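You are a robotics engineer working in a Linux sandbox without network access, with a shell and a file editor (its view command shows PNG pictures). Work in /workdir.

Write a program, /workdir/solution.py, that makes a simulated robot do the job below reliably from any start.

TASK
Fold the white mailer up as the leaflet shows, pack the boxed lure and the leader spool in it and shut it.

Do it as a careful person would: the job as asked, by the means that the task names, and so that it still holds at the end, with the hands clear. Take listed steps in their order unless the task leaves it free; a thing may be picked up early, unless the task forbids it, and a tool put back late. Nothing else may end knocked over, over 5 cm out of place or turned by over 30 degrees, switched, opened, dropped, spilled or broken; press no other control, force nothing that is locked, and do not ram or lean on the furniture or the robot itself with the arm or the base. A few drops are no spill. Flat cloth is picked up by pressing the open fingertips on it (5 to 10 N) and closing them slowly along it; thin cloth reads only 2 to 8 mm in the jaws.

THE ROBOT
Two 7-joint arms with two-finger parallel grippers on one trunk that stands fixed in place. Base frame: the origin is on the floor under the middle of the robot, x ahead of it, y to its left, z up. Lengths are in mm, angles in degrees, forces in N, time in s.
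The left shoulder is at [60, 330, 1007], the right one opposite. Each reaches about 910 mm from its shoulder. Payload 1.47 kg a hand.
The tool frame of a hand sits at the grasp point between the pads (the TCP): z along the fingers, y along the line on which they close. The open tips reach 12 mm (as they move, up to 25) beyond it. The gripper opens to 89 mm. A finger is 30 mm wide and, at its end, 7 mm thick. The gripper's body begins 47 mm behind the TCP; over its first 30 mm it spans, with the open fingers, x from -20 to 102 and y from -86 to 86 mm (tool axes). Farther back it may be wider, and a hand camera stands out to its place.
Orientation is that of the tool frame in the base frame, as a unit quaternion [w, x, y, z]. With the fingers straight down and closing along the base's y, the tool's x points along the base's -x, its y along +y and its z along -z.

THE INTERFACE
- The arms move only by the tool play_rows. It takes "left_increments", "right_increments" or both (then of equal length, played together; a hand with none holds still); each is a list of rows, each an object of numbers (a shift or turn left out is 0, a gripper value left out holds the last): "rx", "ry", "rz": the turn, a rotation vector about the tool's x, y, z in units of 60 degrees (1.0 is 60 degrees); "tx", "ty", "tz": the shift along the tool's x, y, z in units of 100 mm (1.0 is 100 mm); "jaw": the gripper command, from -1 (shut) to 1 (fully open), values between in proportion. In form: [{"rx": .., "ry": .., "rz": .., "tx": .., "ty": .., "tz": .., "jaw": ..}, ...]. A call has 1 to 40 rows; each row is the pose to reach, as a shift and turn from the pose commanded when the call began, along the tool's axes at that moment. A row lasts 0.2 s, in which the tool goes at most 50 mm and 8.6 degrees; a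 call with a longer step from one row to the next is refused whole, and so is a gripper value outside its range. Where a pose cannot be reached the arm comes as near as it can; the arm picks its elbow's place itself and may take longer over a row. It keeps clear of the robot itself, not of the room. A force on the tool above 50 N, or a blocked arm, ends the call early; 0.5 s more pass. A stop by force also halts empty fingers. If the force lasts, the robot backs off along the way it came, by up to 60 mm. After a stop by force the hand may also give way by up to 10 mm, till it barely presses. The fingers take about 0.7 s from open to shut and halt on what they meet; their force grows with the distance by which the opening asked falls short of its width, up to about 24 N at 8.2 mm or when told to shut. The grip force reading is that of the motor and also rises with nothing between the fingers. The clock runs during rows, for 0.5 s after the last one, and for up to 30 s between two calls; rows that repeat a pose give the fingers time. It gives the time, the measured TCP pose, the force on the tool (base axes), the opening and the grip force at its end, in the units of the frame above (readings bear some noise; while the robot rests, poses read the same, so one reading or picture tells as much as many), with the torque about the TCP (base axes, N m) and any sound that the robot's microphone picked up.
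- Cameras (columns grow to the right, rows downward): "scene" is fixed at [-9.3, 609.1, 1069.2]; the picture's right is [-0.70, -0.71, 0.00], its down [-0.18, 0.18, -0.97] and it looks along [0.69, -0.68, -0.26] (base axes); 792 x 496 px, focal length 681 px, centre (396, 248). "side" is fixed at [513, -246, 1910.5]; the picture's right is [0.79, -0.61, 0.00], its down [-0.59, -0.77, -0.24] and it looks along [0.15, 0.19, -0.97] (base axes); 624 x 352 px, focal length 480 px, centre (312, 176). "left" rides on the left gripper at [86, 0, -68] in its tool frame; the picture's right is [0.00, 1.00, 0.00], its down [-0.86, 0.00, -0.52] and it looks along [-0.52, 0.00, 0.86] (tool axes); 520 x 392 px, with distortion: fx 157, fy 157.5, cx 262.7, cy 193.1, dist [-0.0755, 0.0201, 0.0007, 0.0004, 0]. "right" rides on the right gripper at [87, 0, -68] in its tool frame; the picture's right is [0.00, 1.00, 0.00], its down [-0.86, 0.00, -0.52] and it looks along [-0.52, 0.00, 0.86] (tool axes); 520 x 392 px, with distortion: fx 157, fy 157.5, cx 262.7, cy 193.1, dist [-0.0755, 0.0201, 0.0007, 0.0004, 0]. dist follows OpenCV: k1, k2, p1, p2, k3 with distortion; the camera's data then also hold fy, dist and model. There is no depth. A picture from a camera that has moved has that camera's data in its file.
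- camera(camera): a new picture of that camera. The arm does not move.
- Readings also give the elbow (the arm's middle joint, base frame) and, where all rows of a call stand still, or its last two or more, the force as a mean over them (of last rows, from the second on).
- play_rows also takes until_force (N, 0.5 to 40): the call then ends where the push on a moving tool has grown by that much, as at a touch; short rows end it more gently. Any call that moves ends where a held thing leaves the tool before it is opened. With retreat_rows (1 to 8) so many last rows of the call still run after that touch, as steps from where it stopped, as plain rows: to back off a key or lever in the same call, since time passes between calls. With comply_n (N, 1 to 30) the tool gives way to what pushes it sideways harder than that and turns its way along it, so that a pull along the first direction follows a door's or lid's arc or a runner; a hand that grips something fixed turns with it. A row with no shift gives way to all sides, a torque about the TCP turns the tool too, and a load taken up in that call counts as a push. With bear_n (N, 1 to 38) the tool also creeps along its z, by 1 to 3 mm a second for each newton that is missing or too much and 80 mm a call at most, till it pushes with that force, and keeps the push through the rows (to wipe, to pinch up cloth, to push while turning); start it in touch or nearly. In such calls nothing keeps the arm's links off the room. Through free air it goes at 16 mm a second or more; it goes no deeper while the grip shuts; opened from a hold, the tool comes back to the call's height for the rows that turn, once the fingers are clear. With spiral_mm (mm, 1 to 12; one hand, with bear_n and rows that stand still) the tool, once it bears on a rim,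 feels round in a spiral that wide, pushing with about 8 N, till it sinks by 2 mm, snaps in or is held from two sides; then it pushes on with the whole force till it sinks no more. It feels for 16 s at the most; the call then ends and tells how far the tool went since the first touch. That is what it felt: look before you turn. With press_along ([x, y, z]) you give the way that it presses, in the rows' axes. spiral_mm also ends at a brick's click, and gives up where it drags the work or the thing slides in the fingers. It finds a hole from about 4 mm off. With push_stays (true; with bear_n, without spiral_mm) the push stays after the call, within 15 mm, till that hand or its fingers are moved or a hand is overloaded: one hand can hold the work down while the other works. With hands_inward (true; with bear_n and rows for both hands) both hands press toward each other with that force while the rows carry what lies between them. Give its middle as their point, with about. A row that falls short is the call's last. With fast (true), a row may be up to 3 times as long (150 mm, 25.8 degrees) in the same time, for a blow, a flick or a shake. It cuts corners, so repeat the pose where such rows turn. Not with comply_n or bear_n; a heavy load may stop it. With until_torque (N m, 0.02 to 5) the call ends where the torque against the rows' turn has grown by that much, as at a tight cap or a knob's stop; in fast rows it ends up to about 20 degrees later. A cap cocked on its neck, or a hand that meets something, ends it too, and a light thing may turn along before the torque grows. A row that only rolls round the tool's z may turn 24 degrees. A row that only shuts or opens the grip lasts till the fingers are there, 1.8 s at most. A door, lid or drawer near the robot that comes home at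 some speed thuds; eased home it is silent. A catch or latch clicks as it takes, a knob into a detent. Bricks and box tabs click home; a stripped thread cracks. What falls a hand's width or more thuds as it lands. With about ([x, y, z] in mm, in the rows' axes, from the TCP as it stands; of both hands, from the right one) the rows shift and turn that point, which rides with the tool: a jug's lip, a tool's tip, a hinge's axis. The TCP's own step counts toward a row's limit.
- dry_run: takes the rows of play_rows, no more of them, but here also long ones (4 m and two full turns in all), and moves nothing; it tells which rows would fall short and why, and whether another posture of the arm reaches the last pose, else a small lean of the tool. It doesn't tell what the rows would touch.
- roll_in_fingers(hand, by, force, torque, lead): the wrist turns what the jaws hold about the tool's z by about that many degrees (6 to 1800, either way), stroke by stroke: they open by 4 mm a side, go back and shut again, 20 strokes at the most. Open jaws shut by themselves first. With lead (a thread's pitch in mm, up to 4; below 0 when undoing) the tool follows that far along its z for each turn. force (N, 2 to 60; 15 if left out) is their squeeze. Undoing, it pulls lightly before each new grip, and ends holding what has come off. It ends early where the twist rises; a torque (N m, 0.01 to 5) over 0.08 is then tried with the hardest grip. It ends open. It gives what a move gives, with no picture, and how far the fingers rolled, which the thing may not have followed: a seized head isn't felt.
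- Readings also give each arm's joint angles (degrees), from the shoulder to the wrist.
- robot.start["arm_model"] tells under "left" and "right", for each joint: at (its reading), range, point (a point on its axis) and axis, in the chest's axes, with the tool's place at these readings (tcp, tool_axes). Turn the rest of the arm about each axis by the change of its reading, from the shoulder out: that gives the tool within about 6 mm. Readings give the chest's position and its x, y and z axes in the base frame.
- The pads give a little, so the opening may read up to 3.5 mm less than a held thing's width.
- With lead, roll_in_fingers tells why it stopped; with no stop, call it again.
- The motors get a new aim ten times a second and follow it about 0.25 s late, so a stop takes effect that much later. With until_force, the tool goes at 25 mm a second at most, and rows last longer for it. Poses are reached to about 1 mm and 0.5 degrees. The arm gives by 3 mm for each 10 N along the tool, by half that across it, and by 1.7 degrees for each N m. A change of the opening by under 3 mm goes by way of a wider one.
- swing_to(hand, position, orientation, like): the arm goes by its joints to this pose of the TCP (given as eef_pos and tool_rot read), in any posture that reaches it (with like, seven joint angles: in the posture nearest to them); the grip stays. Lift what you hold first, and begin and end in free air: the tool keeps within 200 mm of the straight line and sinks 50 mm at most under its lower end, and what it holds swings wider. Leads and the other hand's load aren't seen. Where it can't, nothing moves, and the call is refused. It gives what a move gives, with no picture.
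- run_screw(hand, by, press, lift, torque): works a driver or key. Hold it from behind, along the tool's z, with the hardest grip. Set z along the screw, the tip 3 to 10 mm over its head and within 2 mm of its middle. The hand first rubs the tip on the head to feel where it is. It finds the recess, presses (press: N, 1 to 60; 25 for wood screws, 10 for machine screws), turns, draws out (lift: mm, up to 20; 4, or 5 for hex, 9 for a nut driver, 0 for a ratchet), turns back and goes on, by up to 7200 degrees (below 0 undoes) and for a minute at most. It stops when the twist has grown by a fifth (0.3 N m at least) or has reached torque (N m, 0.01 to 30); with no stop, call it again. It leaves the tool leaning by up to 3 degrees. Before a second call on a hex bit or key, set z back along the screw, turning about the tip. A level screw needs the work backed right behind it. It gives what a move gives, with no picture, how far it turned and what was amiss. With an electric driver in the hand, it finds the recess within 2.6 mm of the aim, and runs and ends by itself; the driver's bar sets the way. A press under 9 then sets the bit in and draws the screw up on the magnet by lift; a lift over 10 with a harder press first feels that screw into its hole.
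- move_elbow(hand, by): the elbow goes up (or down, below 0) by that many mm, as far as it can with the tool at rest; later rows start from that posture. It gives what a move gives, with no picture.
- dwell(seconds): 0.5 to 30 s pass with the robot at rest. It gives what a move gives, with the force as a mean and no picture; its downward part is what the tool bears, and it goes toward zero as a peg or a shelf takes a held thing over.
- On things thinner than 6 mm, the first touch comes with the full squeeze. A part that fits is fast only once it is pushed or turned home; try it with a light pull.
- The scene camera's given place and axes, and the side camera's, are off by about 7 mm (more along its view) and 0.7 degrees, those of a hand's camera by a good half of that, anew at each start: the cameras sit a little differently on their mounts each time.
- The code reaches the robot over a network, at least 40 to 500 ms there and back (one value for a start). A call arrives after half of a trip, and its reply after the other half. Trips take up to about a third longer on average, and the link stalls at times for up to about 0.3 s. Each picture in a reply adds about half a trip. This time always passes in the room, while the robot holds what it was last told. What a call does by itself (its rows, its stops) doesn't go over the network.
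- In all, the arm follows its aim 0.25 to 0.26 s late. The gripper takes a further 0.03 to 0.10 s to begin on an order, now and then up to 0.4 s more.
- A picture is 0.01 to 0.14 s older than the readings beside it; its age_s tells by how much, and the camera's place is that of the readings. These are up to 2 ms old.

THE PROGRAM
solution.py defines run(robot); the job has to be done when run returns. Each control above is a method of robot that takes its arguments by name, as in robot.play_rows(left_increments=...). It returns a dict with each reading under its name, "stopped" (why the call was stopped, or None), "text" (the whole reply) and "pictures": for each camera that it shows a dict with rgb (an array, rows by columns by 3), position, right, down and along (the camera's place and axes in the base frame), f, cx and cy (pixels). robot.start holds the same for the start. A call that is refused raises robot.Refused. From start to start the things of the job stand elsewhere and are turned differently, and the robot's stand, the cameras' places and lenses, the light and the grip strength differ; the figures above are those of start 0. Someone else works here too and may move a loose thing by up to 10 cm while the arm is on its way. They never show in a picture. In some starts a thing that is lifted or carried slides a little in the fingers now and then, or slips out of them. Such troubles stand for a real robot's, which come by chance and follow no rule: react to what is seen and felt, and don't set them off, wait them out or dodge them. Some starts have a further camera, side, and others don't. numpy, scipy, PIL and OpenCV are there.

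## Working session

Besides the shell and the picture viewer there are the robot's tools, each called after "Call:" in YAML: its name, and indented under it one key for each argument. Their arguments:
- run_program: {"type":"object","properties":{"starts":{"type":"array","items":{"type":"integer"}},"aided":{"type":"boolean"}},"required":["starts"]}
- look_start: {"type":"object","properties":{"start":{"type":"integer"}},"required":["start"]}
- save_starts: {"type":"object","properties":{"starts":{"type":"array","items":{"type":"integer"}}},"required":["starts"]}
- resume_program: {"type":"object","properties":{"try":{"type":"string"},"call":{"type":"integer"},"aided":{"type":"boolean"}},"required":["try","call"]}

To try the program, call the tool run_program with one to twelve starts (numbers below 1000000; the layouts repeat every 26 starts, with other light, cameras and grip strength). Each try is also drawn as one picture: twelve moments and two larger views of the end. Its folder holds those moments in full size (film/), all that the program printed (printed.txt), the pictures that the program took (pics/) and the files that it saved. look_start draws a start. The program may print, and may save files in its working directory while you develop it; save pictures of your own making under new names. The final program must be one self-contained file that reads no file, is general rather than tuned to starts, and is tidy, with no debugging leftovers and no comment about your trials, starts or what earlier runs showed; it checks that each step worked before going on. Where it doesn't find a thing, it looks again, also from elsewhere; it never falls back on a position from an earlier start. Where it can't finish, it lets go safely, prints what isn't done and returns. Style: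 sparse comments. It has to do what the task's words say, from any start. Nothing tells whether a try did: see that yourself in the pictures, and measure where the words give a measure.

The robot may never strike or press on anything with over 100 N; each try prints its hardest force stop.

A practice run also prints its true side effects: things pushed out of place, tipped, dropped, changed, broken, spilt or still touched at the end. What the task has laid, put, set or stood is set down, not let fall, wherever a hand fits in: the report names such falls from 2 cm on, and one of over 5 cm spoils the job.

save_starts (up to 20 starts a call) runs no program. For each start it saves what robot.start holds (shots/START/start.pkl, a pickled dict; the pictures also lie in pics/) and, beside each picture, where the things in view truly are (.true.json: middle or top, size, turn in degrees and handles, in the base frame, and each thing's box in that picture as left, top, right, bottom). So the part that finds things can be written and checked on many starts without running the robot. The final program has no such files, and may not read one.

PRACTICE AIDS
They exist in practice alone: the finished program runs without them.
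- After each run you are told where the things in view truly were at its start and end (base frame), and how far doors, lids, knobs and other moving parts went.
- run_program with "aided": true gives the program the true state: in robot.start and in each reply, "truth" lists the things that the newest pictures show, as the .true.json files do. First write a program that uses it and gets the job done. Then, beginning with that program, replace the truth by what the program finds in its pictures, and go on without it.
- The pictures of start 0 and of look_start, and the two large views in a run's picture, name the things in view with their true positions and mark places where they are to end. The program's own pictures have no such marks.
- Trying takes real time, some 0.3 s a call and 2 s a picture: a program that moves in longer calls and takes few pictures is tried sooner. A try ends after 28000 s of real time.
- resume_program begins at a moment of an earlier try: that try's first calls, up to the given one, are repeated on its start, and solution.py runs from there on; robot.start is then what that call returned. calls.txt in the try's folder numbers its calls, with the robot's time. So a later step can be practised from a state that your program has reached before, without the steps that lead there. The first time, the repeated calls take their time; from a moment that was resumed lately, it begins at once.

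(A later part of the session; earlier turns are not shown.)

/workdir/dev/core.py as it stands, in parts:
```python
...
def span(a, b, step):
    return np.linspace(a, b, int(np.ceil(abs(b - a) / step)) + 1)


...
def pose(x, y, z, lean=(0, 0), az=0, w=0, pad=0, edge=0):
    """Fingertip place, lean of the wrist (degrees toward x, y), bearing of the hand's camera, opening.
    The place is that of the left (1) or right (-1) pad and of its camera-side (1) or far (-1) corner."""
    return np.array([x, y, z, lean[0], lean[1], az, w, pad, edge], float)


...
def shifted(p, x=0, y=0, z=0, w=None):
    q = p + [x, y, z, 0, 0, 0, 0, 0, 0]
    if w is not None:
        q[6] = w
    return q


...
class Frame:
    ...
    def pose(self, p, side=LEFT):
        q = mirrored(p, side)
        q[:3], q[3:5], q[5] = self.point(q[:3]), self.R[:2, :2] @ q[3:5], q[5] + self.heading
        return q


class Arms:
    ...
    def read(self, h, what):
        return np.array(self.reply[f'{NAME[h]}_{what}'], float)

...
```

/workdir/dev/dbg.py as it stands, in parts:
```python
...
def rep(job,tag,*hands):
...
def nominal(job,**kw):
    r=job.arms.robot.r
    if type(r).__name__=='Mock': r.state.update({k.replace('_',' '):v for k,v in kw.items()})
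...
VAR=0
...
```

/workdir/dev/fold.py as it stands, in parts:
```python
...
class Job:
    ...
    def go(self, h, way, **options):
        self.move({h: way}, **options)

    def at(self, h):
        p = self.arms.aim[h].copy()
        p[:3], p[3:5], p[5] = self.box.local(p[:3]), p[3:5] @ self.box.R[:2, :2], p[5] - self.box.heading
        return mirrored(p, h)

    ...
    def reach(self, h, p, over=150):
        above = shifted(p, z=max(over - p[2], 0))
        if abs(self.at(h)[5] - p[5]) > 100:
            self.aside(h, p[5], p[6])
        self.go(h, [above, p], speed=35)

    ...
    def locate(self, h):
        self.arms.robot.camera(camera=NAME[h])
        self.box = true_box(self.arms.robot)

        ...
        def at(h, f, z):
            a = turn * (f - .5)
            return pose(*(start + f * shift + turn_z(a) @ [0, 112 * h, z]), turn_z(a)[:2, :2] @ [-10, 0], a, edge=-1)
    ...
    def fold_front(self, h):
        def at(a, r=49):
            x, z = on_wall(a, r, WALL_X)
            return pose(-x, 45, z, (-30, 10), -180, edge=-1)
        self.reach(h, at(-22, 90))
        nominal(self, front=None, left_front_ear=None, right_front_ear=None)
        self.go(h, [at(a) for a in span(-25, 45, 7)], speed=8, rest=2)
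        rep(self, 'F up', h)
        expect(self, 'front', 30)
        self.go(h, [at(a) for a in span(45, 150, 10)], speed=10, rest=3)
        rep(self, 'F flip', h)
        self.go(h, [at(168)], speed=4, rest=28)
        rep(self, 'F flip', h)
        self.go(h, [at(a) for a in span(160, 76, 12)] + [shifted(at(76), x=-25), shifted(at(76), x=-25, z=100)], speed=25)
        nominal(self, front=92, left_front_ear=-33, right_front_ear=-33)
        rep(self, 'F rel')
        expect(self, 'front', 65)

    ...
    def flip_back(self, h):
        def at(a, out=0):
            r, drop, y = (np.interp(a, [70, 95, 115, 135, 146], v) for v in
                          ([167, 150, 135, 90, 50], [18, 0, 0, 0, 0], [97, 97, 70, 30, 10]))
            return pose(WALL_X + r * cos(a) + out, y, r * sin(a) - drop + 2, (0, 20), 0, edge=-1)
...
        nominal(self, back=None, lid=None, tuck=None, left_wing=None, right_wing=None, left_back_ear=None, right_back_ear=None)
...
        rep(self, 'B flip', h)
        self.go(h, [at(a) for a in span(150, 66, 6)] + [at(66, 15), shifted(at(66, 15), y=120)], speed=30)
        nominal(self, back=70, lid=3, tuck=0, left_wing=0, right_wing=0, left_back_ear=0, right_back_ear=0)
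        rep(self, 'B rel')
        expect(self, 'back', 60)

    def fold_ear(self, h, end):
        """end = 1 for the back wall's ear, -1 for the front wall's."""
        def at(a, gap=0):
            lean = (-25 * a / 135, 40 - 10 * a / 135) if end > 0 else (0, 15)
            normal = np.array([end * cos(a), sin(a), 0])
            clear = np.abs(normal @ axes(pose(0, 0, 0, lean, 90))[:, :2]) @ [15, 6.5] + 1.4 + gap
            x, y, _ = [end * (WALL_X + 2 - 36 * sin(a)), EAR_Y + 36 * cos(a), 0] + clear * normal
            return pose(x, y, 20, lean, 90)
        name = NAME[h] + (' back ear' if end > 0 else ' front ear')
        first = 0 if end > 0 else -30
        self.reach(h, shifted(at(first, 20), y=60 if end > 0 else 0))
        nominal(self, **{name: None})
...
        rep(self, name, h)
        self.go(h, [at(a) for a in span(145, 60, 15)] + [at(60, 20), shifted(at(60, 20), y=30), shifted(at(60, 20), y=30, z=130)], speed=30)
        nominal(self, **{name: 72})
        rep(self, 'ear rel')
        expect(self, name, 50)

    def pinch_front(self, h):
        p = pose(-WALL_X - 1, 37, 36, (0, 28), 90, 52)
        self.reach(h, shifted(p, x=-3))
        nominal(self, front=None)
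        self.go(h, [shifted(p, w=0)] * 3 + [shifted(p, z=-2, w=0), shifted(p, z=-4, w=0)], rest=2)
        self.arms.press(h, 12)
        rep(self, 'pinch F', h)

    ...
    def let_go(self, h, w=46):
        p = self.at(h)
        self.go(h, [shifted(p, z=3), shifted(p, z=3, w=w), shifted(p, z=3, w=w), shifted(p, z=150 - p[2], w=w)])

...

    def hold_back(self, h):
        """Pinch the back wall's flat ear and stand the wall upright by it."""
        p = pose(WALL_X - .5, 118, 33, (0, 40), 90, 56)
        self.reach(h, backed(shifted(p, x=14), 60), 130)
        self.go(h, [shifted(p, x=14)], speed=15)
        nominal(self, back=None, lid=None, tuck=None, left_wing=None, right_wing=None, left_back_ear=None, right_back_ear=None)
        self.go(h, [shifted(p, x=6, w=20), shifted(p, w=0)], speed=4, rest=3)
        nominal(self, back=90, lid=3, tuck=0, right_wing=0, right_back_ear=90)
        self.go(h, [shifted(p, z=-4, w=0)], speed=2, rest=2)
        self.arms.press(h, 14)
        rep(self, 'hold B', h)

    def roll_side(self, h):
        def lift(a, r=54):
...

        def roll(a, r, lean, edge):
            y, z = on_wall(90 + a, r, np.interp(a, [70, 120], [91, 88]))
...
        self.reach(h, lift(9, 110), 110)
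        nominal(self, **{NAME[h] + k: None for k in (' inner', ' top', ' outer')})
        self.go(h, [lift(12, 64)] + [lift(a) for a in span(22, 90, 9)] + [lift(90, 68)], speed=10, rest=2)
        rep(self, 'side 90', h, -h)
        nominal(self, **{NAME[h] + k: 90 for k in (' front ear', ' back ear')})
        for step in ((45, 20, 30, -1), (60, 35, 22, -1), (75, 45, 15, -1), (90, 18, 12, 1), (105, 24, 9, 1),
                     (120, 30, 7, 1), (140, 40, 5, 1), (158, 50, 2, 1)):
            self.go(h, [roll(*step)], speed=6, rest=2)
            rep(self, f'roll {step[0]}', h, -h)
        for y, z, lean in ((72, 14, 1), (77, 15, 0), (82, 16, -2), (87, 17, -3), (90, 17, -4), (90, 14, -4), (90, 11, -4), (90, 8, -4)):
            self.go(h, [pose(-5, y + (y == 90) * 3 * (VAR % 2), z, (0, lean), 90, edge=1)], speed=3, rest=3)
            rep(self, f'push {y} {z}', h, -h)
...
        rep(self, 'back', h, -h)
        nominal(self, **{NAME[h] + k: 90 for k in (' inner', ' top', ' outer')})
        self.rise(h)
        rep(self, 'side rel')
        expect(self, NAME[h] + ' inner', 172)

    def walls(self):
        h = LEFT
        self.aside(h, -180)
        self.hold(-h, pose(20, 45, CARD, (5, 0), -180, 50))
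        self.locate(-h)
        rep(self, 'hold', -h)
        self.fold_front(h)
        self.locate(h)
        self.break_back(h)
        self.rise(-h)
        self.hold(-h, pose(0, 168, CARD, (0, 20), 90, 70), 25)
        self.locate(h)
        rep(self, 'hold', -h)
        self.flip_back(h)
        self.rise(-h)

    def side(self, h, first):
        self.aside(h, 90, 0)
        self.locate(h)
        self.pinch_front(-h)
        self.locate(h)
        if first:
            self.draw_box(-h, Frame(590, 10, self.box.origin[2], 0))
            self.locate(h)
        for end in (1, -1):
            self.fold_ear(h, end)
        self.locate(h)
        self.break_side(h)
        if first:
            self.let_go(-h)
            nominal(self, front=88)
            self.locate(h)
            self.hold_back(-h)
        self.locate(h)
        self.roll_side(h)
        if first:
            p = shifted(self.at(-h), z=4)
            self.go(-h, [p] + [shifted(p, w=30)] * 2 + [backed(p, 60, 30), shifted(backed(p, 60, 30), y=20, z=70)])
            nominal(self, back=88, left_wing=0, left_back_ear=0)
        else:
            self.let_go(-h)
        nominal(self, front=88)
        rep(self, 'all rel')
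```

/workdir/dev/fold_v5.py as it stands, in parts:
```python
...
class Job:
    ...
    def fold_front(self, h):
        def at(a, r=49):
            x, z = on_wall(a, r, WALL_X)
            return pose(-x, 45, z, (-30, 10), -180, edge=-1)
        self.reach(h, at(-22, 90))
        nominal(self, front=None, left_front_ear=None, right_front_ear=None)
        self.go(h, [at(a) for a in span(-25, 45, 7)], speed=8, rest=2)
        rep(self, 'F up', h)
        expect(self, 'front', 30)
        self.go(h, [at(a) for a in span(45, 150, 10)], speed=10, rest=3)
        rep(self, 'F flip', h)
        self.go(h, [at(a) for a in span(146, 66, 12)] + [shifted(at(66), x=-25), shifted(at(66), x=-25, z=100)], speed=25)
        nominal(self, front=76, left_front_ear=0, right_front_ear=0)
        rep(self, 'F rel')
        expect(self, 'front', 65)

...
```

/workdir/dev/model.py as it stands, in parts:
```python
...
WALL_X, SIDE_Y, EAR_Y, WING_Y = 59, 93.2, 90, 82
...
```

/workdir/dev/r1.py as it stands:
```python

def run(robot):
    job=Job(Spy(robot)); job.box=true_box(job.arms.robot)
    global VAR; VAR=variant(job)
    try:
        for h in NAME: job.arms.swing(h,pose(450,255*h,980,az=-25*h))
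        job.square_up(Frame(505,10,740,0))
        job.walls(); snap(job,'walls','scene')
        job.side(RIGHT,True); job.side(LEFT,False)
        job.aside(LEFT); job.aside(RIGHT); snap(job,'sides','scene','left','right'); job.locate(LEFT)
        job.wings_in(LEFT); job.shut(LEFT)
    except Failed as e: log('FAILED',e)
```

```bash
cd /workdir/dev; cp fold.py fold_v6.py; python3 - <<'E'
s=open('fold.py').read()
s=s.replace("""        self.go(h, [at(168)], speed=4, rest=28)
        rep(self, 'F flip', h)
        self.go(h, [at(a) for a in span(160, 76, 12)] + [shifted(at(76), x=-25), shifted(at(76), x=-25, z=100)], speed=25)
        nominal(self, front=92, left_front_ear=-33, right_front_ear=-33)""","""        self.go(h, [at(a) for a in span(146, 66, 12)] + [shifted(at(66), x=-25), shifted(at(66), x=-25, z=100)], speed=25)
        nominal(self, front=74, left_front_ear=0, right_front_ear=0)""")
s=s.replace("""        self.go(h, [at(a) for a in span(150, 66, 6)] + [at(66, 15), shifted(at(66, 15), y=120)], speed=30)
        nominal(self, back=70, lid=3, tuck=0, left_wing=0, right_wing=0, left_back_ear=0, right_back_ear=0)""","""        self.go(h, [at(166)], speed=4, rest=12)
        rep(self, 'B flip', h)
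        self.go(h, [at(174 + 3 * (VAR % 2))], speed=2, rest=28)
        rep(self, 'B flip', h)
        self.go(h, [at(a) for a in span(166, 88, 6)] + [at(88, 20), shifted(at(88, 20), y=120)], speed=30)
        nominal(self, front=55, back=94, lid=3, tuck=0, left_wing=0, right_wing=0, left_back_ear=-45, right_back_ear=-45)""")
s=s.replace("first = 0 if end > 0 else -30","first = -40 if end > 0 else -5")
s=s.replace("""        p = pose(-WALL_X - 1, 37, 36, (0, 28), 90, 52)
        self.reach(h, shifted(p, x=-3))""","""        p = pose(-WALL_X - 1, 37, 36, (0, 28), 90, 66)
        self.reach(h, shifted(p, x=-14, z=-5))""")
s=s.replace("self.go(h, [shifted(p, w=0)] * 3 + [shifted(p, z=-2, w=0), shifted(p, z=-4, w=0)], rest=2)","self.go(h, [shifted(p, x=-6, w=36), shifted(p, w=12)] + [shifted(p, w=0)] * 3 + [shifted(p, z=-2, w=0), shifted(p, z=-4, w=0)], speed=5, rest=2)")
a=s.index("    def hold_back(self, h):"); b=s.index("    def roll_side(self, h):")
s=s[:a]+s[b:]
a=s.index("        if first:\n            self.let_go(-h)")
s=s[:a]+'''        self.locate(h)
        self.roll_side(h)
        self.let_go(-h)
        nominal(self, front=88)
        rep(self, 'all rel')
'''
s=s.replace("y + (y == 90) * 3 * (VAR % 2)","y + (y == 90) * 2")
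open('fold.py','w').write(s)
E
./mk fold.py shut.py r1.py; timeout 200 python3 mock.py "(505,10,740,0)" 2>&1 | sed -n 6,32p | cut -c1-200
```

```text
B flip: r.link-table=11 l.stretch=50
B flip: r.link-table=11
B flip: r.link-table=11
B rel: r.link-table=11
pinch F: l.tip-lw=-0 l.link-T=2
right back ear: r.cam-table=9 r.back-rw=5 r.body-rw=-1 r.link-rw=-0
ear rel: r.body-rw=1 r.link-rw=-1 r.back-rw=5
side walk: r.body-rw=-1
side 90: r.body-rw=-1 r.link-rw=-0
roll 45: r.body-rw=-1 r.link-rw=-1
roll 60: r.body-rw=-1 r.link-rw=-1 r.body-L=1 r.link-L=2
roll 75: r.body-L=-0 r.link-L=-1 r.body-rw=-1 r.link-rw=-1 r.body-T=-1
roll 90: r.body-L=-1 r.link-L=-1 r.body-T=-1 r.body-rw=-1 r.link-rw=-1
roll 105: r.body-L=-1 r.link-L=-1 r.body-T=-1 r.body-rw=-1 r.link-rw=-1
roll 120: r.body-L=-1 r.link-L=-1 r.body-T=-1 r.wrist-T=1 r.body-rw=-1
roll 140: r.body-L=-1 r.link-L=-0 r.body-T=-1 r.wrist-T=1 r.body-rw=-1
roll 158: r.body-L=-1 r.link-L=2 r.body-T=-1 r.wrist-T=1 r.body-rw=-1
push 72 14: r.body-L=-1 r.link-L=4 r.body-T=-1 r.wrist-T=1 r.body-rw=-1
push 77 15: r.body-L=-1 r.link-L=4 r.body-T=-1 r.wrist-T=1 r.body-rw=-1
push 82 16: r.body-L=-1 r.link-L=4 r.body-T=-1 r.wrist-T=1 r.body-rw=-1 r.link-rw=5
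push 87 17: r.body-L=-1 r.link-L=4 r.body-T=-1 r.wrist-T=1 r.body-rw=-1 r.link-rw=4 r.tip-rbe=2
push 90 17: r.body-L=-1 r.link-L=4 r.body-T=-1 r.wrist-T=1 r.tip-rbe=-1 r.body-rw=-1 r.link-rw=4
push 90 14: r.body-L=-1 r.link-L=4 r.body-T=-1 r.wrist-T=1 r.link-rbe=5 r.tip-rbe=-1 r.body-rw=-1 r.link-rw=4
push 90 11: r.body-L=-1 r.link-L=4 r.body-T=-0 r.wrist-T=1 r.link-rbe=3 r.tip-rbe=-1 r.body-rw=-1 r.link-rw=4
push 90 8: r.body-L=-1 r.link-L=5 r.body-T=-0 r.wrist-T=1 r.link-rbe=1 r.tip-rbe=-1 r.body-rw=-1 r.link-rw=5
back: r.body-L=-1 r.link-L=5 r.body-T=-0 r.wrist-T=1 r.link-rbe=5 r.tip-rbe=2 r.body-rw=-1 r.link-rw=5
side rel: r.body-L=-1 r.link-L=-1 r.body-T=-1 r.wrist-T=1 r.body-rw=-1 r.link-T=-1
```

```bash
cd /workdir/dev; ls; cat core.py; cat model.py
```

```text
core.py
dbg.py
e1.py
e2.py
e3.py
e4.py
e5.py
e6.py
e7.py
e8.py
fold.py
fold_old.py
fold_v2.py
fold_v3.py
fold_v4.py
fold_v5.py
fold_v6.py
kin.py
lib0.py
mk
mock.py
model.py
r1.py
r2.py
r3.py
shut.py
shut_v2.py
vis0.py
import numpy as np
import cv2
from scipy.spatial.transform import Rotation as Rot

LEFT, RIGHT = 1, -1
NAME = {LEFT: 'left', RIGHT: 'right'}


class Failed(Exception):
    pass


def sin(a):
    return np.sin(np.radians(a))


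def cos(a):
    return np.cos(np.radians(a))


def turn_z(a):
    return np.array([[cos(a), -sin(a), 0], [sin(a), cos(a), 0], [0, 0, 1]])


def wrap(a, period=360):
    return (a + period / 2) % period - period / 2


def span(a, b, step):
    return np.linspace(a, b, int(np.ceil(abs(b - a) / step)) + 1)


# ---------------------------------------------------------------- hand poses

def pose(x, y, z, lean=(0, 0), az=0, w=0, pad=0, edge=0):
    """Fingertip place, lean of the wrist (degrees toward x, y), bearing of the hand's camera, opening.
    The place is that of the left (1) or right (-1) pad and of its camera-side (1) or far (-1) corner."""
    return np.array([x, y, z, lean[0], lean[1], az, w, pad, edge], float)


def mirrored(p, side):
    return p * [1, side, 1, 1, side, side, 1, side, 1]


def shifted(p, x=0, y=0, z=0, w=None):
    q = p + [x, y, z, 0, 0, 0, 0, 0, 0]
    if w is not None:
        q[6] = w
    return q


def axes(p):
    lean = Rot.from_rotvec(np.radians([-p[4], p[3], 0])).as_matrix()
    return lean @ turn_z(p[5]) @ np.diag([1., -1, -1])


def turn_y(a):
    return np.array([[cos(a), 0, sin(a)], [0, 1, 0], [-sin(a), 0, cos(a)]])


def oriented(place, R, near, w=0, pad=0, edge=0):
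    """The pose with these tool axes whose bearing is nearest to the given one."""
    up = -R[:, 2]
    lean = up[:2] / max(np.hypot(*up[:2]), 1e-9) * np.degrees(np.arccos(np.clip(up[2], -1, 1)))
    ahead = axes(pose(0, 0, 0, lean)).T @ R[:, 0]
    return pose(*place, lean, near + wrap(np.degrees(np.arctan2(-ahead[1], ahead[0])) - near), w, pad, edge)


def backed(p, by, w=None):
    return shifted(p, *(-by * axes(p)[:, 2]), w=w)


def tip_offset(w, pad, edge):
    reach = np.interp(w, [0, 10, 20, 40, 60, 75, 89], [24.6, 25.2, 25.3, 24.3, 21.0, 17.3, 12.5])
    return np.array([15 * edge, -pad * w / 2, reach])


def tcp(p):
    R = axes(p)
    return p[:3] - R @ tip_offset(*p[6:]), R


def with_tip(p, pad, edge):
    q = shifted(p, *(axes(p) @ (tip_offset(p[6], pad, edge) - tip_offset(*p[6:]))))
    q[7:] = pad, edge
    return q


class Frame:
    def __init__(self, x, y, z, heading):
        self.origin, self.heading, self.R = np.array([x, y, z], float), heading, turn_z(heading)

    def point(self, p):
        return np.asarray(p, float) @ self.R.T + self.origin

    def local(self, p):
        return (np.asarray(p, float) - self.origin) @ self.R

    def pose(self, p, side=LEFT):
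        q = mirrored(p, side)
        q[:3], q[3:5], q[5] = self.point(q[:3]), self.R[:2, :2] @ q[3:5], q[5] + self.heading
        return q


class Arms:
    def __init__(self, robot):
        self.robot, self.reply = robot, robot.start
        self.aim, self.sent, self.sounds = {}, {}, ''
        for h in NAME:
            az = self.measured(h, pose(0, 0, 0))[5]
            x, y = self.read(h, 'eef_pos')[:2]
            roll = h * self.read(h, 'joint angles')[6] + np.degrees(np.arctan2(y - 330 * h, x - 60))
            self.aim[h] = pose(0, 0, 0, az=roll + wrap(az - roll), w=self.width(h))
            self.settle(h)

    def read(self, h, what):
        return np.array(self.reply[f'{NAME[h]}_{what}'], float)

    def width(self, h):
        return float(self.read(h, 'gripper_width'))

    def force(self, h):
        return self.read(h, 'mean force' if f'{NAME[h]}_mean force' in self.reply else 'contact_force')

    def measured(self, h, like):
        R = Rot.from_quat(np.roll(self.read(h, 'tool_rot'), -1)).as_matrix()
        return oriented(self.read(h, 'eef_pos') + R @ tip_offset(*like[6:]), R, *like[5:])

    def settle(self, h):
        """Take the measured pose of an unloaded hand as its commanded one."""
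        self.aim[h] = self.measured(h, self.aim[h])
        self.sent[h] = tcp(self.aim[h])

    def steps(self, h, way, speed, turn):
        p, out = self.aim[h], []
        for q in way:
            p = with_tip(p, *q[7:])
            (a, Ra), (b, Rb) = tcp(p), tcp(q)
            angle = np.linalg.norm(q[3:5] - p[3:5]) + abs(q[5] - p[5])
            n = max(np.linalg.norm(b - a) / speed, np.linalg.norm(q[:3] - p[:3]) / speed, angle / turn,
                    abs(q[6] - p[6]) / 22, 1)
            out += list(np.linspace(p, q, int(np.ceil(n - 1e-6)) + 1)[1:])
            p = q
        return out

    def play(self, plan, **options):
        for h, steps in plan.items():
            at, R0 = self.sent[h]
            rows = options[NAME[h] + '_increments'] = []
            for p in steps:
                t, R = tcp(p)
                values = [*(R0.T @ (t - at) / 100), *(Rot.from_matrix(R0.T @ R).as_rotvec(degrees=True) / 60),
                          np.clip(p[6] / 44.5 - 1, -1, 1)]
                rows.append(dict(zip(('tx', 'ty', 'tz', 'rx', 'ry', 'rz', 'jaw'), map(float, values))))
        self.reply = self.robot.play_rows(**options)
        self.sounds += str(self.reply.get('sound', ''))
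        for h, steps in plan.items():
            self.aim[h], self.sent[h] = steps[-1], tcp(steps[-1])
        short = [k for k in self.reply if 'out of reach' in k]
        return self.reply['stopped'] or (short[0] + ': ' + str(self.reply[short[0]]) if short else None)

    def move(self, ways, speed=30, turn=8, rest=0):
        """Follow the ways of one or both hands. A call that ends early though nothing is in the way goes on."""
        plan = {h: self.steps(h, way, speed, turn) for h, way in ways.items()}
        n = max(map(len, plan.values())) + rest
        plan = {h: s + s[-1:] * (n - len(s)) for h, s in plan.items()}
        lead = max(plan, key=lambda h: np.ptp(np.array(plan[h]), axis=0).sum())
        for _ in range(12):
            kept = dict(self.aim)
            why = self.play({h: s[:40] for h, s in plan.items()})
            if why:
                for h in NAME:
                    self.settle(h)
                if 'left the tool' not in why:
                    raise Failed(why)
                here = self.measured(lead, plan[lead][0])
                k = int(np.argmin([np.abs(p - here)[:6].sum() for p in plan[lead][:40]]))
                plan = {h: plan[h][k:] if h in plan else [kept[h]] * (len(plan[lead]) - k) for h in NAME}
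                plan = {h: s[:1] + s for h, s in plan.items()}
                continue
            plan = {h: s[40:] for h, s in plan.items()}
            if not plan[lead]:
                break
        else:
            raise Failed('a move was stopped again and again')

    def swing(self, h, p):
        """Go by the joints into the arm's plain posture, elbow up."""
        p = shifted(p, w=self.aim[h][6])
        at, R = tcp(p)
        out = np.degrees(np.arctan2(330 - h * at[1], at[0] - 60))
        self.reply = self.robot.swing_to(hand=NAME[h], position=at.tolist(),
                                         orientation=np.roll(Rot.from_matrix(R).as_quat(), 1).tolist(),
                                         like=[float(a) for a in (out, -12, 0, 130, 0, 60, h * p[5] + out)])
        self.aim[h], self.sent[h] = p, (at, R)
        if self.reply['stopped']:
            self.settle(h)
            raise Failed(self.reply['stopped'])

    def go(self, h, way, **options):
        self.move({h: way}, **options)

    def touch(self, ways, force, speed=4):
        """Follow the ways until the push has grown by the force; tells whether it did."""
        plan = {h: self.steps(h, way, speed, 8) for h, way in ways.items()}
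        n = min(max(map(len, plan.values())), 40)
        why = self.play({h: (s + s[-1:] * n)[:n] for h, s in plan.items()}, until_force=force)
        if why:
            for h in ways:
                self.settle(h)
            if 'out of reach' in why:
                raise Failed(why)
        return bool(why)

    def press(self, h, force, rounds=2):
        """Bear straight down with that force, and with none sideways."""
        for _ in range(rounds):
            error = self.force(h) - [0, 0, force]
            if np.linalg.norm(error) < 3:
                break
            self.go(h, [shifted(self.aim[h], *np.clip(error * [.22, .22, .33], -6, 6))], speed=4, rest=2)


# ---------------------------------------------------------------- the blank: x toward the lid, y to the left

CARD = 2.8
WALL_X, SIDE_Y, EAR_Y, WING_Y = 59, 93.2, 90, 82
HEIGHT, LID_X, TUCK_X = 61, 120, 234.3
TOP_Y, INNER_Y, EDGE_Y = 154.3, 161.1, 220


def blank_panels():
    """name: (parent, a point of its crease, the way from there outward, outline on the flat blank)"""
    def both(half):
        return half + [(x, -y) for x, y in half[::-1]]
    notch = [(-120 + 10.5 * sin(a), 10.5 * cos(a)) for a in (0, 30, 60, 85)]
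    corner = [(269.5 + 20 * sin(a), 57.5 + 20 * cos(a)) for a in (0, 30, 60, 90)]
    panels = {
        'floor': (None, (0, 0), (1, 0), both([(-59, SIDE_Y), (59, SIDE_Y)])),
        'front': ('floor', (-WALL_X, 0), (-1, 0), both([(-59, 90), (-120, 90)] + notch)),
        'back': ('floor', (WALL_X, 0), (1, 0), both([(59, 90), (120, 90)])),
        'lid': ('back', (LID_X, 0), (1, 0), both([(120, 82), (TUCK_X, 82)])),
        'tuck': ('lid', (TUCK_X, 0), (1, 0), both([(TUCK_X, 77.5)] + corner)),
    }
    ear = [(62, 90), (62, 144.5), (101.5, 144.5), (116, 121), (117, 90)]
    wing = [(124, 82)] + [(172 - 48 * cos(a), 82 + 52 * sin(a)) for a in (22, 45, 68, 90)] + [(210, 134), (227, 82)]
    inner = [(56.5, INNER_Y), (53, EDGE_Y), (42, EDGE_Y), (41, 222.5), (21, 222.5), (20, EDGE_Y)]
    for s, side in NAME.items():
        for name, parent, y, outline in (
                ('front ear', 'front', EAR_Y, [(-x, y) for x, y in ear]),
                ('back ear', 'back', EAR_Y, ear),
                ('wing', 'lid', WING_Y, wing),
                ('outer', 'floor', SIDE_Y, [(60, SIDE_Y), (60, TOP_Y), (-60, TOP_Y), (-60, SIDE_Y)]),
                ('top', side + ' outer', TOP_Y, [(56.5, TOP_Y), (56.5, INNER_Y), (-56.5, INNER_Y), (-56.5, TOP_Y)]),
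                ('inner', side + ' top', INNER_Y, inner + [(-x, y) for x, y in inner[::-1]])):
            panels[f'{side} {name}'] = (parent, (0, s * y), (0, s), [(x, s * y) for x, y in outline])
    return panels


PANELS = blank_panels()


def folded(angles):
    """The turn and shift that take each panel from the flat blank to its place, for these crease angles."""
    out = {}
    for name, (parent, at, way, _) in PANELS.items():
        if parent is None:
            out[name] = np.eye(3), np.zeros(3)
            continue
        R = cv2.Rodrigues(np.radians(angles.get(name, 0)) * np.array([way[1], -way[0], 0.]))[0]
        hinge = np.array([*at, CARD / 2])
        Rp, tp = out[parent]
        out[name] = Rp @ R, Rp @ (hinge - R @ hinge) + tp
    return out
```

```bash
cd /workdir/dev; cat fold.py; cat r1.py; cat r2.py
```

```text
# ---------------------------------------------------------------- folding; ways are written for the left hand

def on_wall(a, r, hinge, out=1.4):
    """Distance from the middle and height of a point on the outer face of a wall that is raised by a."""
    return hinge + r * cos(a) + out * sin(a), 1.4 + r * sin(a) - out * cos(a)


def on_lid(back, lid, r, d=0):
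    """The point r along the lid and d on its inner side, and the lid's axes (along, left, inner side)."""
    R = turn_y(-back - lid)
    return np.array([WALL_X + HEIGHT * cos(back), 0, 1.4 + HEIGHT * sin(back)]) + R @ [r, 0, d], R


def wing_grip(back, lid, wing, r, d, slant, w=0):
    """A pinch on the wing, r along its crease and d out from it, the hand slanting outward in its plane."""
    at, R = on_lid(back, lid, r)
    along, out = R[:, 0], R @ [0, cos(wing), sin(wing)]
    z, x = -cos(slant) * along - sin(slant) * out, sin(slant) * along - cos(slant) * out
    return oriented(at + [0, WING_Y, 0] + d * out, np.c_[x, np.cross(z, x), z], wing - 90, w)


class Job:
    def __init__(self, robot):
        self.arms = Arms(robot)
        self.box = None

    def move(self, ways, **options):
        self.arms.move({h: [self.box.pose(p, h) for p in way] for h, way in ways.items()}, **options)

    def go(self, h, way, **options):
        self.move({h: way}, **options)

    def at(self, h):
        p = self.arms.aim[h].copy()
        p[:3], p[3:5], p[5] = self.box.local(p[:3]), p[3:5] @ self.box.R[:2, :2], p[5] - self.box.heading
        return mirrored(p, h)

    def aside(self, h, az=None, w=None):
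        """Wait beside the work, where there is room to turn the hand."""
        p = mirrored(self.arms.aim[h], h)
        q = pose(450, 255, self.box.origin[2] + 215, az=np.clip(p[5], -150, 120), w=p[6] if w is None else w)
        self.arms.go(h, [mirrored(q, h)], speed=45)
        q[5] = np.clip(q[5] if az is None else az, -150, 120)
        self.arms.swing(h, mirrored(q, h))

    def reach(self, h, p, over=150):
        above = shifted(p, z=max(over - p[2], 0))
        if abs(self.at(h)[5] - p[5]) > 100:
            self.aside(h, p[5], p[6])
        self.go(h, [above, p], speed=35)

    def rise(self, h, to=150):
        p = self.at(h)
        if p[6] > 0:
            p[6] = min(p[6] + 5, 89)
        self.go(h, [shifted(p, z=10), shifted(p, z=max(to - p[2], 10))])

    def hold(self, h, p, force=22):
        self.reach(h, shifted(p, z=12))
        self.go(h, [shifted(p, z=-.3 * force)], speed=5, rest=2)
        self.arms.press(h, force, 3)

    def locate(self, h):
        self.arms.robot.camera(camera=NAME[h])
        self.box = true_box(self.arms.robot)

    def slide(self, shift, turn):
        """Both hands press on the flat blank and draw it along the table."""
        start = self.box.point([15, 0, CARD])

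        def at(h, f, z):
            a = turn * (f - .5)
            return pose(*(start + f * shift + turn_z(a) @ [0, 112 * h, z]), turn_z(a)[:2, :2] @ [-10, 0], a, edge=-1)
        arms = self.arms
        arms.move({h: [at(h, 0, 70), at(h, 0, 10)] for h in NAME}, speed=40)
        arms.move({h: [at(h, 0, -3)] for h in NAME}, speed=5, rest=1)
        arms.move({h: [at(h, f, -3) for f in np.linspace(0, 1, 9)[1:]] for h in NAME}, speed=12, rest=1)
        rep(self, 'slid', LEFT, RIGHT)
        arms.move({h: [at(h, 1, 10), at(h, 1, 90)] for h in NAME}, speed=40)

    def square_up(self, to):
        """The fingertips slip on the card, so each stroke goes farther than the blank has to."""
        for _ in range(14):
            turn = wrap(to.heading - self.box.heading)
            if abs(turn) < 3 and np.all(np.abs(to.origin - self.box.origin) < [7, 15, 1]):
                return
            goal = np.array([565, -10, to.origin[2]]) if abs(turn) > 45 else to.point([15, 0, 0])
            shift = goal - self.box.point([15, 0, 0])
            self.slide(np.clip(1.6 * shift, [-110, -90, 0], [60, 90, 0]), np.clip(1.8 * turn, -90, 90))
            nominal(self, box=to)
            self.locate(LEFT)
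            rep(self, 'squared')
        raise Failed('the blank could not be squared up')

    def fold_front(self, h):
        def at(a, r=49):
            x, z = on_wall(a, r, WALL_X)
            return pose(-x, 45, z, (-30, 10), -180, edge=-1)
        self.reach(h, at(-22, 90))
        nominal(self, front=None, left_front_ear=None, right_front_ear=None)
        self.go(h, [at(a) for a in span(-25, 45, 7)], speed=8, rest=2)
        rep(self, 'F up', h)
        expect(self, 'front', 30)
        self.go(h, [at(a) for a in span(45, 150, 10)], speed=10, rest=3)
        rep(self, 'F flip', h)
        self.go(h, [at(a) for a in span(146, 66, 12)] + [shifted(at(66), x=-25), shifted(at(66), x=-25, z=100)], speed=25)
        nominal(self, front=74, left_front_ear=0, right_front_ear=0)
        rep(self, 'F rel')
        expect(self, 'front', 65)

    def break_back(self, h):
        def at(a, into, twist=0):
            x, y = np.array([WALL_X + 162 * cos(a), 102]) - into * np.array([cos(18), sin(18)])
            return pose(x, y, 162 * sin(a) - .5, turn_z(18)[:2, :2] @ [5, twist], 108, 70, pad=-1)
        self.reach(h, shifted(at(0, -6), z=12))
        self.go(h, [at(0, -6), at(0, -6), at(0, 5)], speed=3, rest=2)
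        rep(self, 'B push', h)
        nominal(self, back=None, lid=None, tuck=None, left_wing=None, right_wing=None, left_back_ear=None, right_back_ear=None)
        self.go(h, [at(4.5, 5), at(4.5, 5, 28)], speed=5, turn=5, rest=2)
        rep(self, 'B twist', h)
        self.go(h, [at(a, 6, 28) for a in span(5, 64, 3.5)], speed=11, rest=2)
        rep(self, 'B up', h)
        expect(self, 'back', 40)
        self.go(h, [at(a, 2, 28) for a in span(64, 30, 6)] + [at(30, -15, 28), shifted(at(30, -15, 28), y=90, z=30)], speed=25)
        nominal(self, back=22, lid=0, tuck=0, left_wing=0, right_wing=0, left_back_ear=0, right_back_ear=0)
        rep(self, 'B rel')

    def flip_back(self, h):
        def at(a, out=0):
            r, drop, y = (np.interp(a, [70, 95, 115, 135, 146], v) for v in
                          ([167, 150, 135, 90, 50], [18, 0, 0, 0, 0], [97, 97, 70, 30, 10]))
            return pose(WALL_X + r * cos(a) + out, y, r * sin(a) - drop + 2, (0, 20), 0, edge=-1)
        self.go(h, [shifted(at(17, 15), y=90, z=50), shifted(at(17, 15), y=60), at(17, 15)], rest=1)
        nominal(self, back=None, lid=None, tuck=None, left_wing=None, right_wing=None, left_back_ear=None, right_back_ear=None)
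        self.go(h, [at(a) for a in span(17, 150, 5.5)], speed=25, rest=2)
        rep(self, 'B flip', h)
        self.go(h, [at(166)], speed=4, rest=12)
        rep(self, 'B flip', h)
        self.go(h, [at(174 + 3 * (VAR % 2))], speed=2, rest=28)
        rep(self, 'B flip', h)
        self.go(h, [at(a) for a in span(166, 88, 6)] + [at(88, 20), shifted(at(88, 20), y=120)], speed=30)
        nominal(self, front=55, back=94, lid=3, tuck=0, left_wing=0, right_wing=0, left_back_ear=-45, right_back_ear=-45)
        rep(self, 'B rel')
        expect(self, 'back', 60)

    def fold_ear(self, h, end):
        """end = 1 for the back wall's ear, -1 for the front wall's."""
        def at(a, gap=0):
            lean = (-25 * a / 135, 40 - 10 * a / 135) if end > 0 else (0, 15)
            normal = np.array([end * cos(a), sin(a), 0])
            clear = np.abs(normal @ axes(pose(0, 0, 0, lean, 90))[:, :2]) @ [15, 6.5] + 1.4 + gap
            x, y, _ = [end * (WALL_X + 2 - 36 * sin(a)), EAR_Y + 36 * cos(a), 0] + clear * normal
            return pose(x, y, 20, lean, 90)
        name = NAME[h] + (' back ear' if end > 0 else ' front ear')
        first = -40 if end > 0 else -5
        self.reach(h, shifted(at(first, 20), y=60 if end > 0 else 0))
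        nominal(self, **{name: None})
        self.go(h, [at(first, 20)] + [at(a) for a in span(first, 145, 14)], speed=12, rest=2)
        rep(self, name, h)
        self.go(h, [at(a) for a in span(145, 60, 15)] + [at(60, 20), shifted(at(60, 20), y=30), shifted(at(60, 20), y=30, z=130)], speed=30)
        nominal(self, **{name: 72})
        rep(self, 'ear rel')
        expect(self, name, 50)

    def pinch_front(self, h):
        p = pose(-WALL_X - 1, 37, 36, (0, 28), 90, 66)
        self.reach(h, shifted(p, x=-14, z=-5))
        nominal(self, front=None)
        self.go(h, [shifted(p, x=-6, w=36), shifted(p, w=12)] + [shifted(p, w=0)] * 3 + [shifted(p, z=-2, w=0), shifted(p, z=-4, w=0)], speed=5, rest=2)
        self.arms.press(h, 12)
        rep(self, 'pinch F', h)

    def draw_box(self, h, to):
        """The hand that pinches a wall slides the box to another place."""
        p = self.at(h)
        self.go(h, [shifted(p, z=2)], speed=4)
        self.box = to
        nominal(self, box=to)
        self.go(h, [shifted(p, z=2), p], speed=15, rest=2)

    def let_go(self, h, w=46):
        p = self.at(h)
        self.go(h, [shifted(p, z=3), shifted(p, z=3, w=w), shifted(p, z=3, w=w), shifted(p, z=150 - p[2], w=w)])

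    def break_side(self, h):
        def walk(a, into, twist=0):
            return pose(-15, TOP_Y + 6.8 * cos(a / 2) + 58.9 * cos(a) - into, 6.8 * sin(a / 2) + 58.9 * sin(a) - .5,
                        (twist, 10), 0, 46, pad=1)

        def lift(a, w=0):
            return pose(-15, SIDE_Y + HEIGHT * cos(a) + 9, HEIGHT * sin(a) + 35, (8, 10), 0, w, pad=1)
        name = NAME[h] + ' outer'
        self.reach(h, shifted(walk(0, -7), z=12))
        self.go(h, [walk(0, -7), walk(0, -7), walk(0, 5)], speed=3, rest=2)
        rep(self, 'side push', h)
        nominal(self, **{NAME[h] + k: None for k in (' inner', ' top', ' outer')})
        self.go(h, [walk(10, 6), walk(10, 6, 25)], speed=5, turn=5, rest=2)
        self.go(h, [walk(a, 6, np.interp(a, [35, 70], [25, 12])) for a in span(10, 70, 6)], speed=7, rest=2)
        rep(self, 'side walk', h)
        self.go(h, [lift(4, 46), lift(4)], speed=8, rest=3)
        rep(self, 'side pinch', h)
        self.go(h, [lift(a) for a in span(4, 60, 6)], speed=7, rest=2)
        rep(self, 'side lift', h, -h)
        self.go(h, [lift(a) for a in span(60, 28, 8)] + [shifted(lift(28, 30), y=10)] * 2, speed=10)
        self.go(h, [shifted(lift(28, 46), y=25, z=45), shifted(lift(28, 46), y=50, z=65)])
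        nominal(self, **{name: 25, NAME[h] + ' top': 35, NAME[h] + ' inner': 5})
        rep(self, 'side rel')
        expect(self, name, 15)

    def roll_side(self, h):
        def lift(a, r=54):
            return pose(-5, *on_wall(a, r, SIDE_Y), (0, 35), 90, edge=-1)

        def roll(a, r, lean, edge):
            y, z = on_wall(90 + a, r, np.interp(a, [70, 120], [91, 88]))
            return pose(-5, y, z + 63, (0, lean), 90, edge=edge)
        self.reach(h, lift(9, 110), 110)
        nominal(self, **{NAME[h] + k: None for k in (' inner', ' top', ' outer')})
        self.go(h, [lift(12, 64)] + [lift(a) for a in span(22, 90, 9)] + [lift(90, 68)], speed=10, rest=2)
        rep(self, 'side 90', h, -h)
        nominal(self, **{NAME[h] + k: 90 for k in (' front ear', ' back ear')})
        for step in ((45, 20, 30, -1), (60, 35, 22, -1), (75, 45, 15, -1), (90, 18, 12, 1), (105, 24, 9, 1),
                     (120, 30, 7, 1), (140, 40, 5, 1), (158, 50, 2, 1)):
            self.go(h, [roll(*step)], speed=6, rest=2)
            rep(self, f'roll {step[0]}', h, -h)
        for y, z, lean in ((72, 14, 1), (77, 15, 0), (82, 16, -2), (87, 17, -3), (90, 17, -4), (90, 14, -4), (90, 11, -4), (90, 8, -4)):
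            self.go(h, [pose(-5, y + (y == 90) * 2, z, (0, lean), 90, edge=1)], speed=3, rest=3)
            rep(self, f'push {y} {z}', h, -h)
        self.go(h, [pose(-5, 76, 9, (0, -4), 90, edge=1)], speed=5, rest=2)
        rep(self, 'back', h, -h)
        nominal(self, **{NAME[h] + k: 90 for k in (' inner', ' top', ' outer')})
        self.rise(h)
        rep(self, 'side rel')
        expect(self, NAME[h] + ' inner', 172)

    def walls(self):
        h = LEFT
        self.aside(h, -180)
        self.hold(-h, pose(20, 45, CARD, (5, 0), -180, 50))
        self.locate(-h)
        rep(self, 'hold', -h)
        self.fold_front(h)
        self.locate(h)
        self.break_back(h)
        self.rise(-h)
        self.hold(-h, pose(0, 168, CARD, (0, 20), 90, 70), 25)
        self.locate(h)
        rep(self, 'hold', -h)
        self.flip_back(h)
        self.rise(-h)

    def side(self, h, first):
        self.aside(h, 90, 0)
        self.locate(h)
        self.pinch_front(-h)
        self.locate(h)
        if first:
            self.draw_box(-h, Frame(590, 10, self.box.origin[2], 0))
            self.locate(h)
        for end in (1, -1):
            self.fold_ear(h, end)
        self.locate(h)
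        self.break_side(h)
        self.locate(h)
        self.roll_side(h)
        self.let_go(-h)
        nominal(self, front=88)
        rep(self, 'all rel')

def run(robot):
    job=Job(Spy(robot)); job.box=true_box(job.arms.robot)
    global VAR; VAR=variant(job)
    try:
        for h in NAME: job.arms.swing(h,pose(450,255*h,980,az=-25*h))
        job.square_up(Frame(505,10,740,0))
        job.walls(); snap(job,'walls','scene')
        job.side(RIGHT,True); job.side(LEFT,False)
        job.aside(LEFT); job.aside(RIGHT); snap(job,'sides','scene','left','right'); job.locate(LEFT)
        job.wings_in(LEFT); job.shut(LEFT)
    except Failed as e: log('FAILED',e)

def run(robot):
    job=resume(robot)
    try:
        job.side(RIGHT,True); job.side(LEFT,False)
        job.aside(LEFT); job.aside(RIGHT); snap(job,'sides','scene','left','right'); job.locate(LEFT)
        job.wings_in(LEFT); job.shut(LEFT)
    except Failed as e: log('FAILED',e)
```

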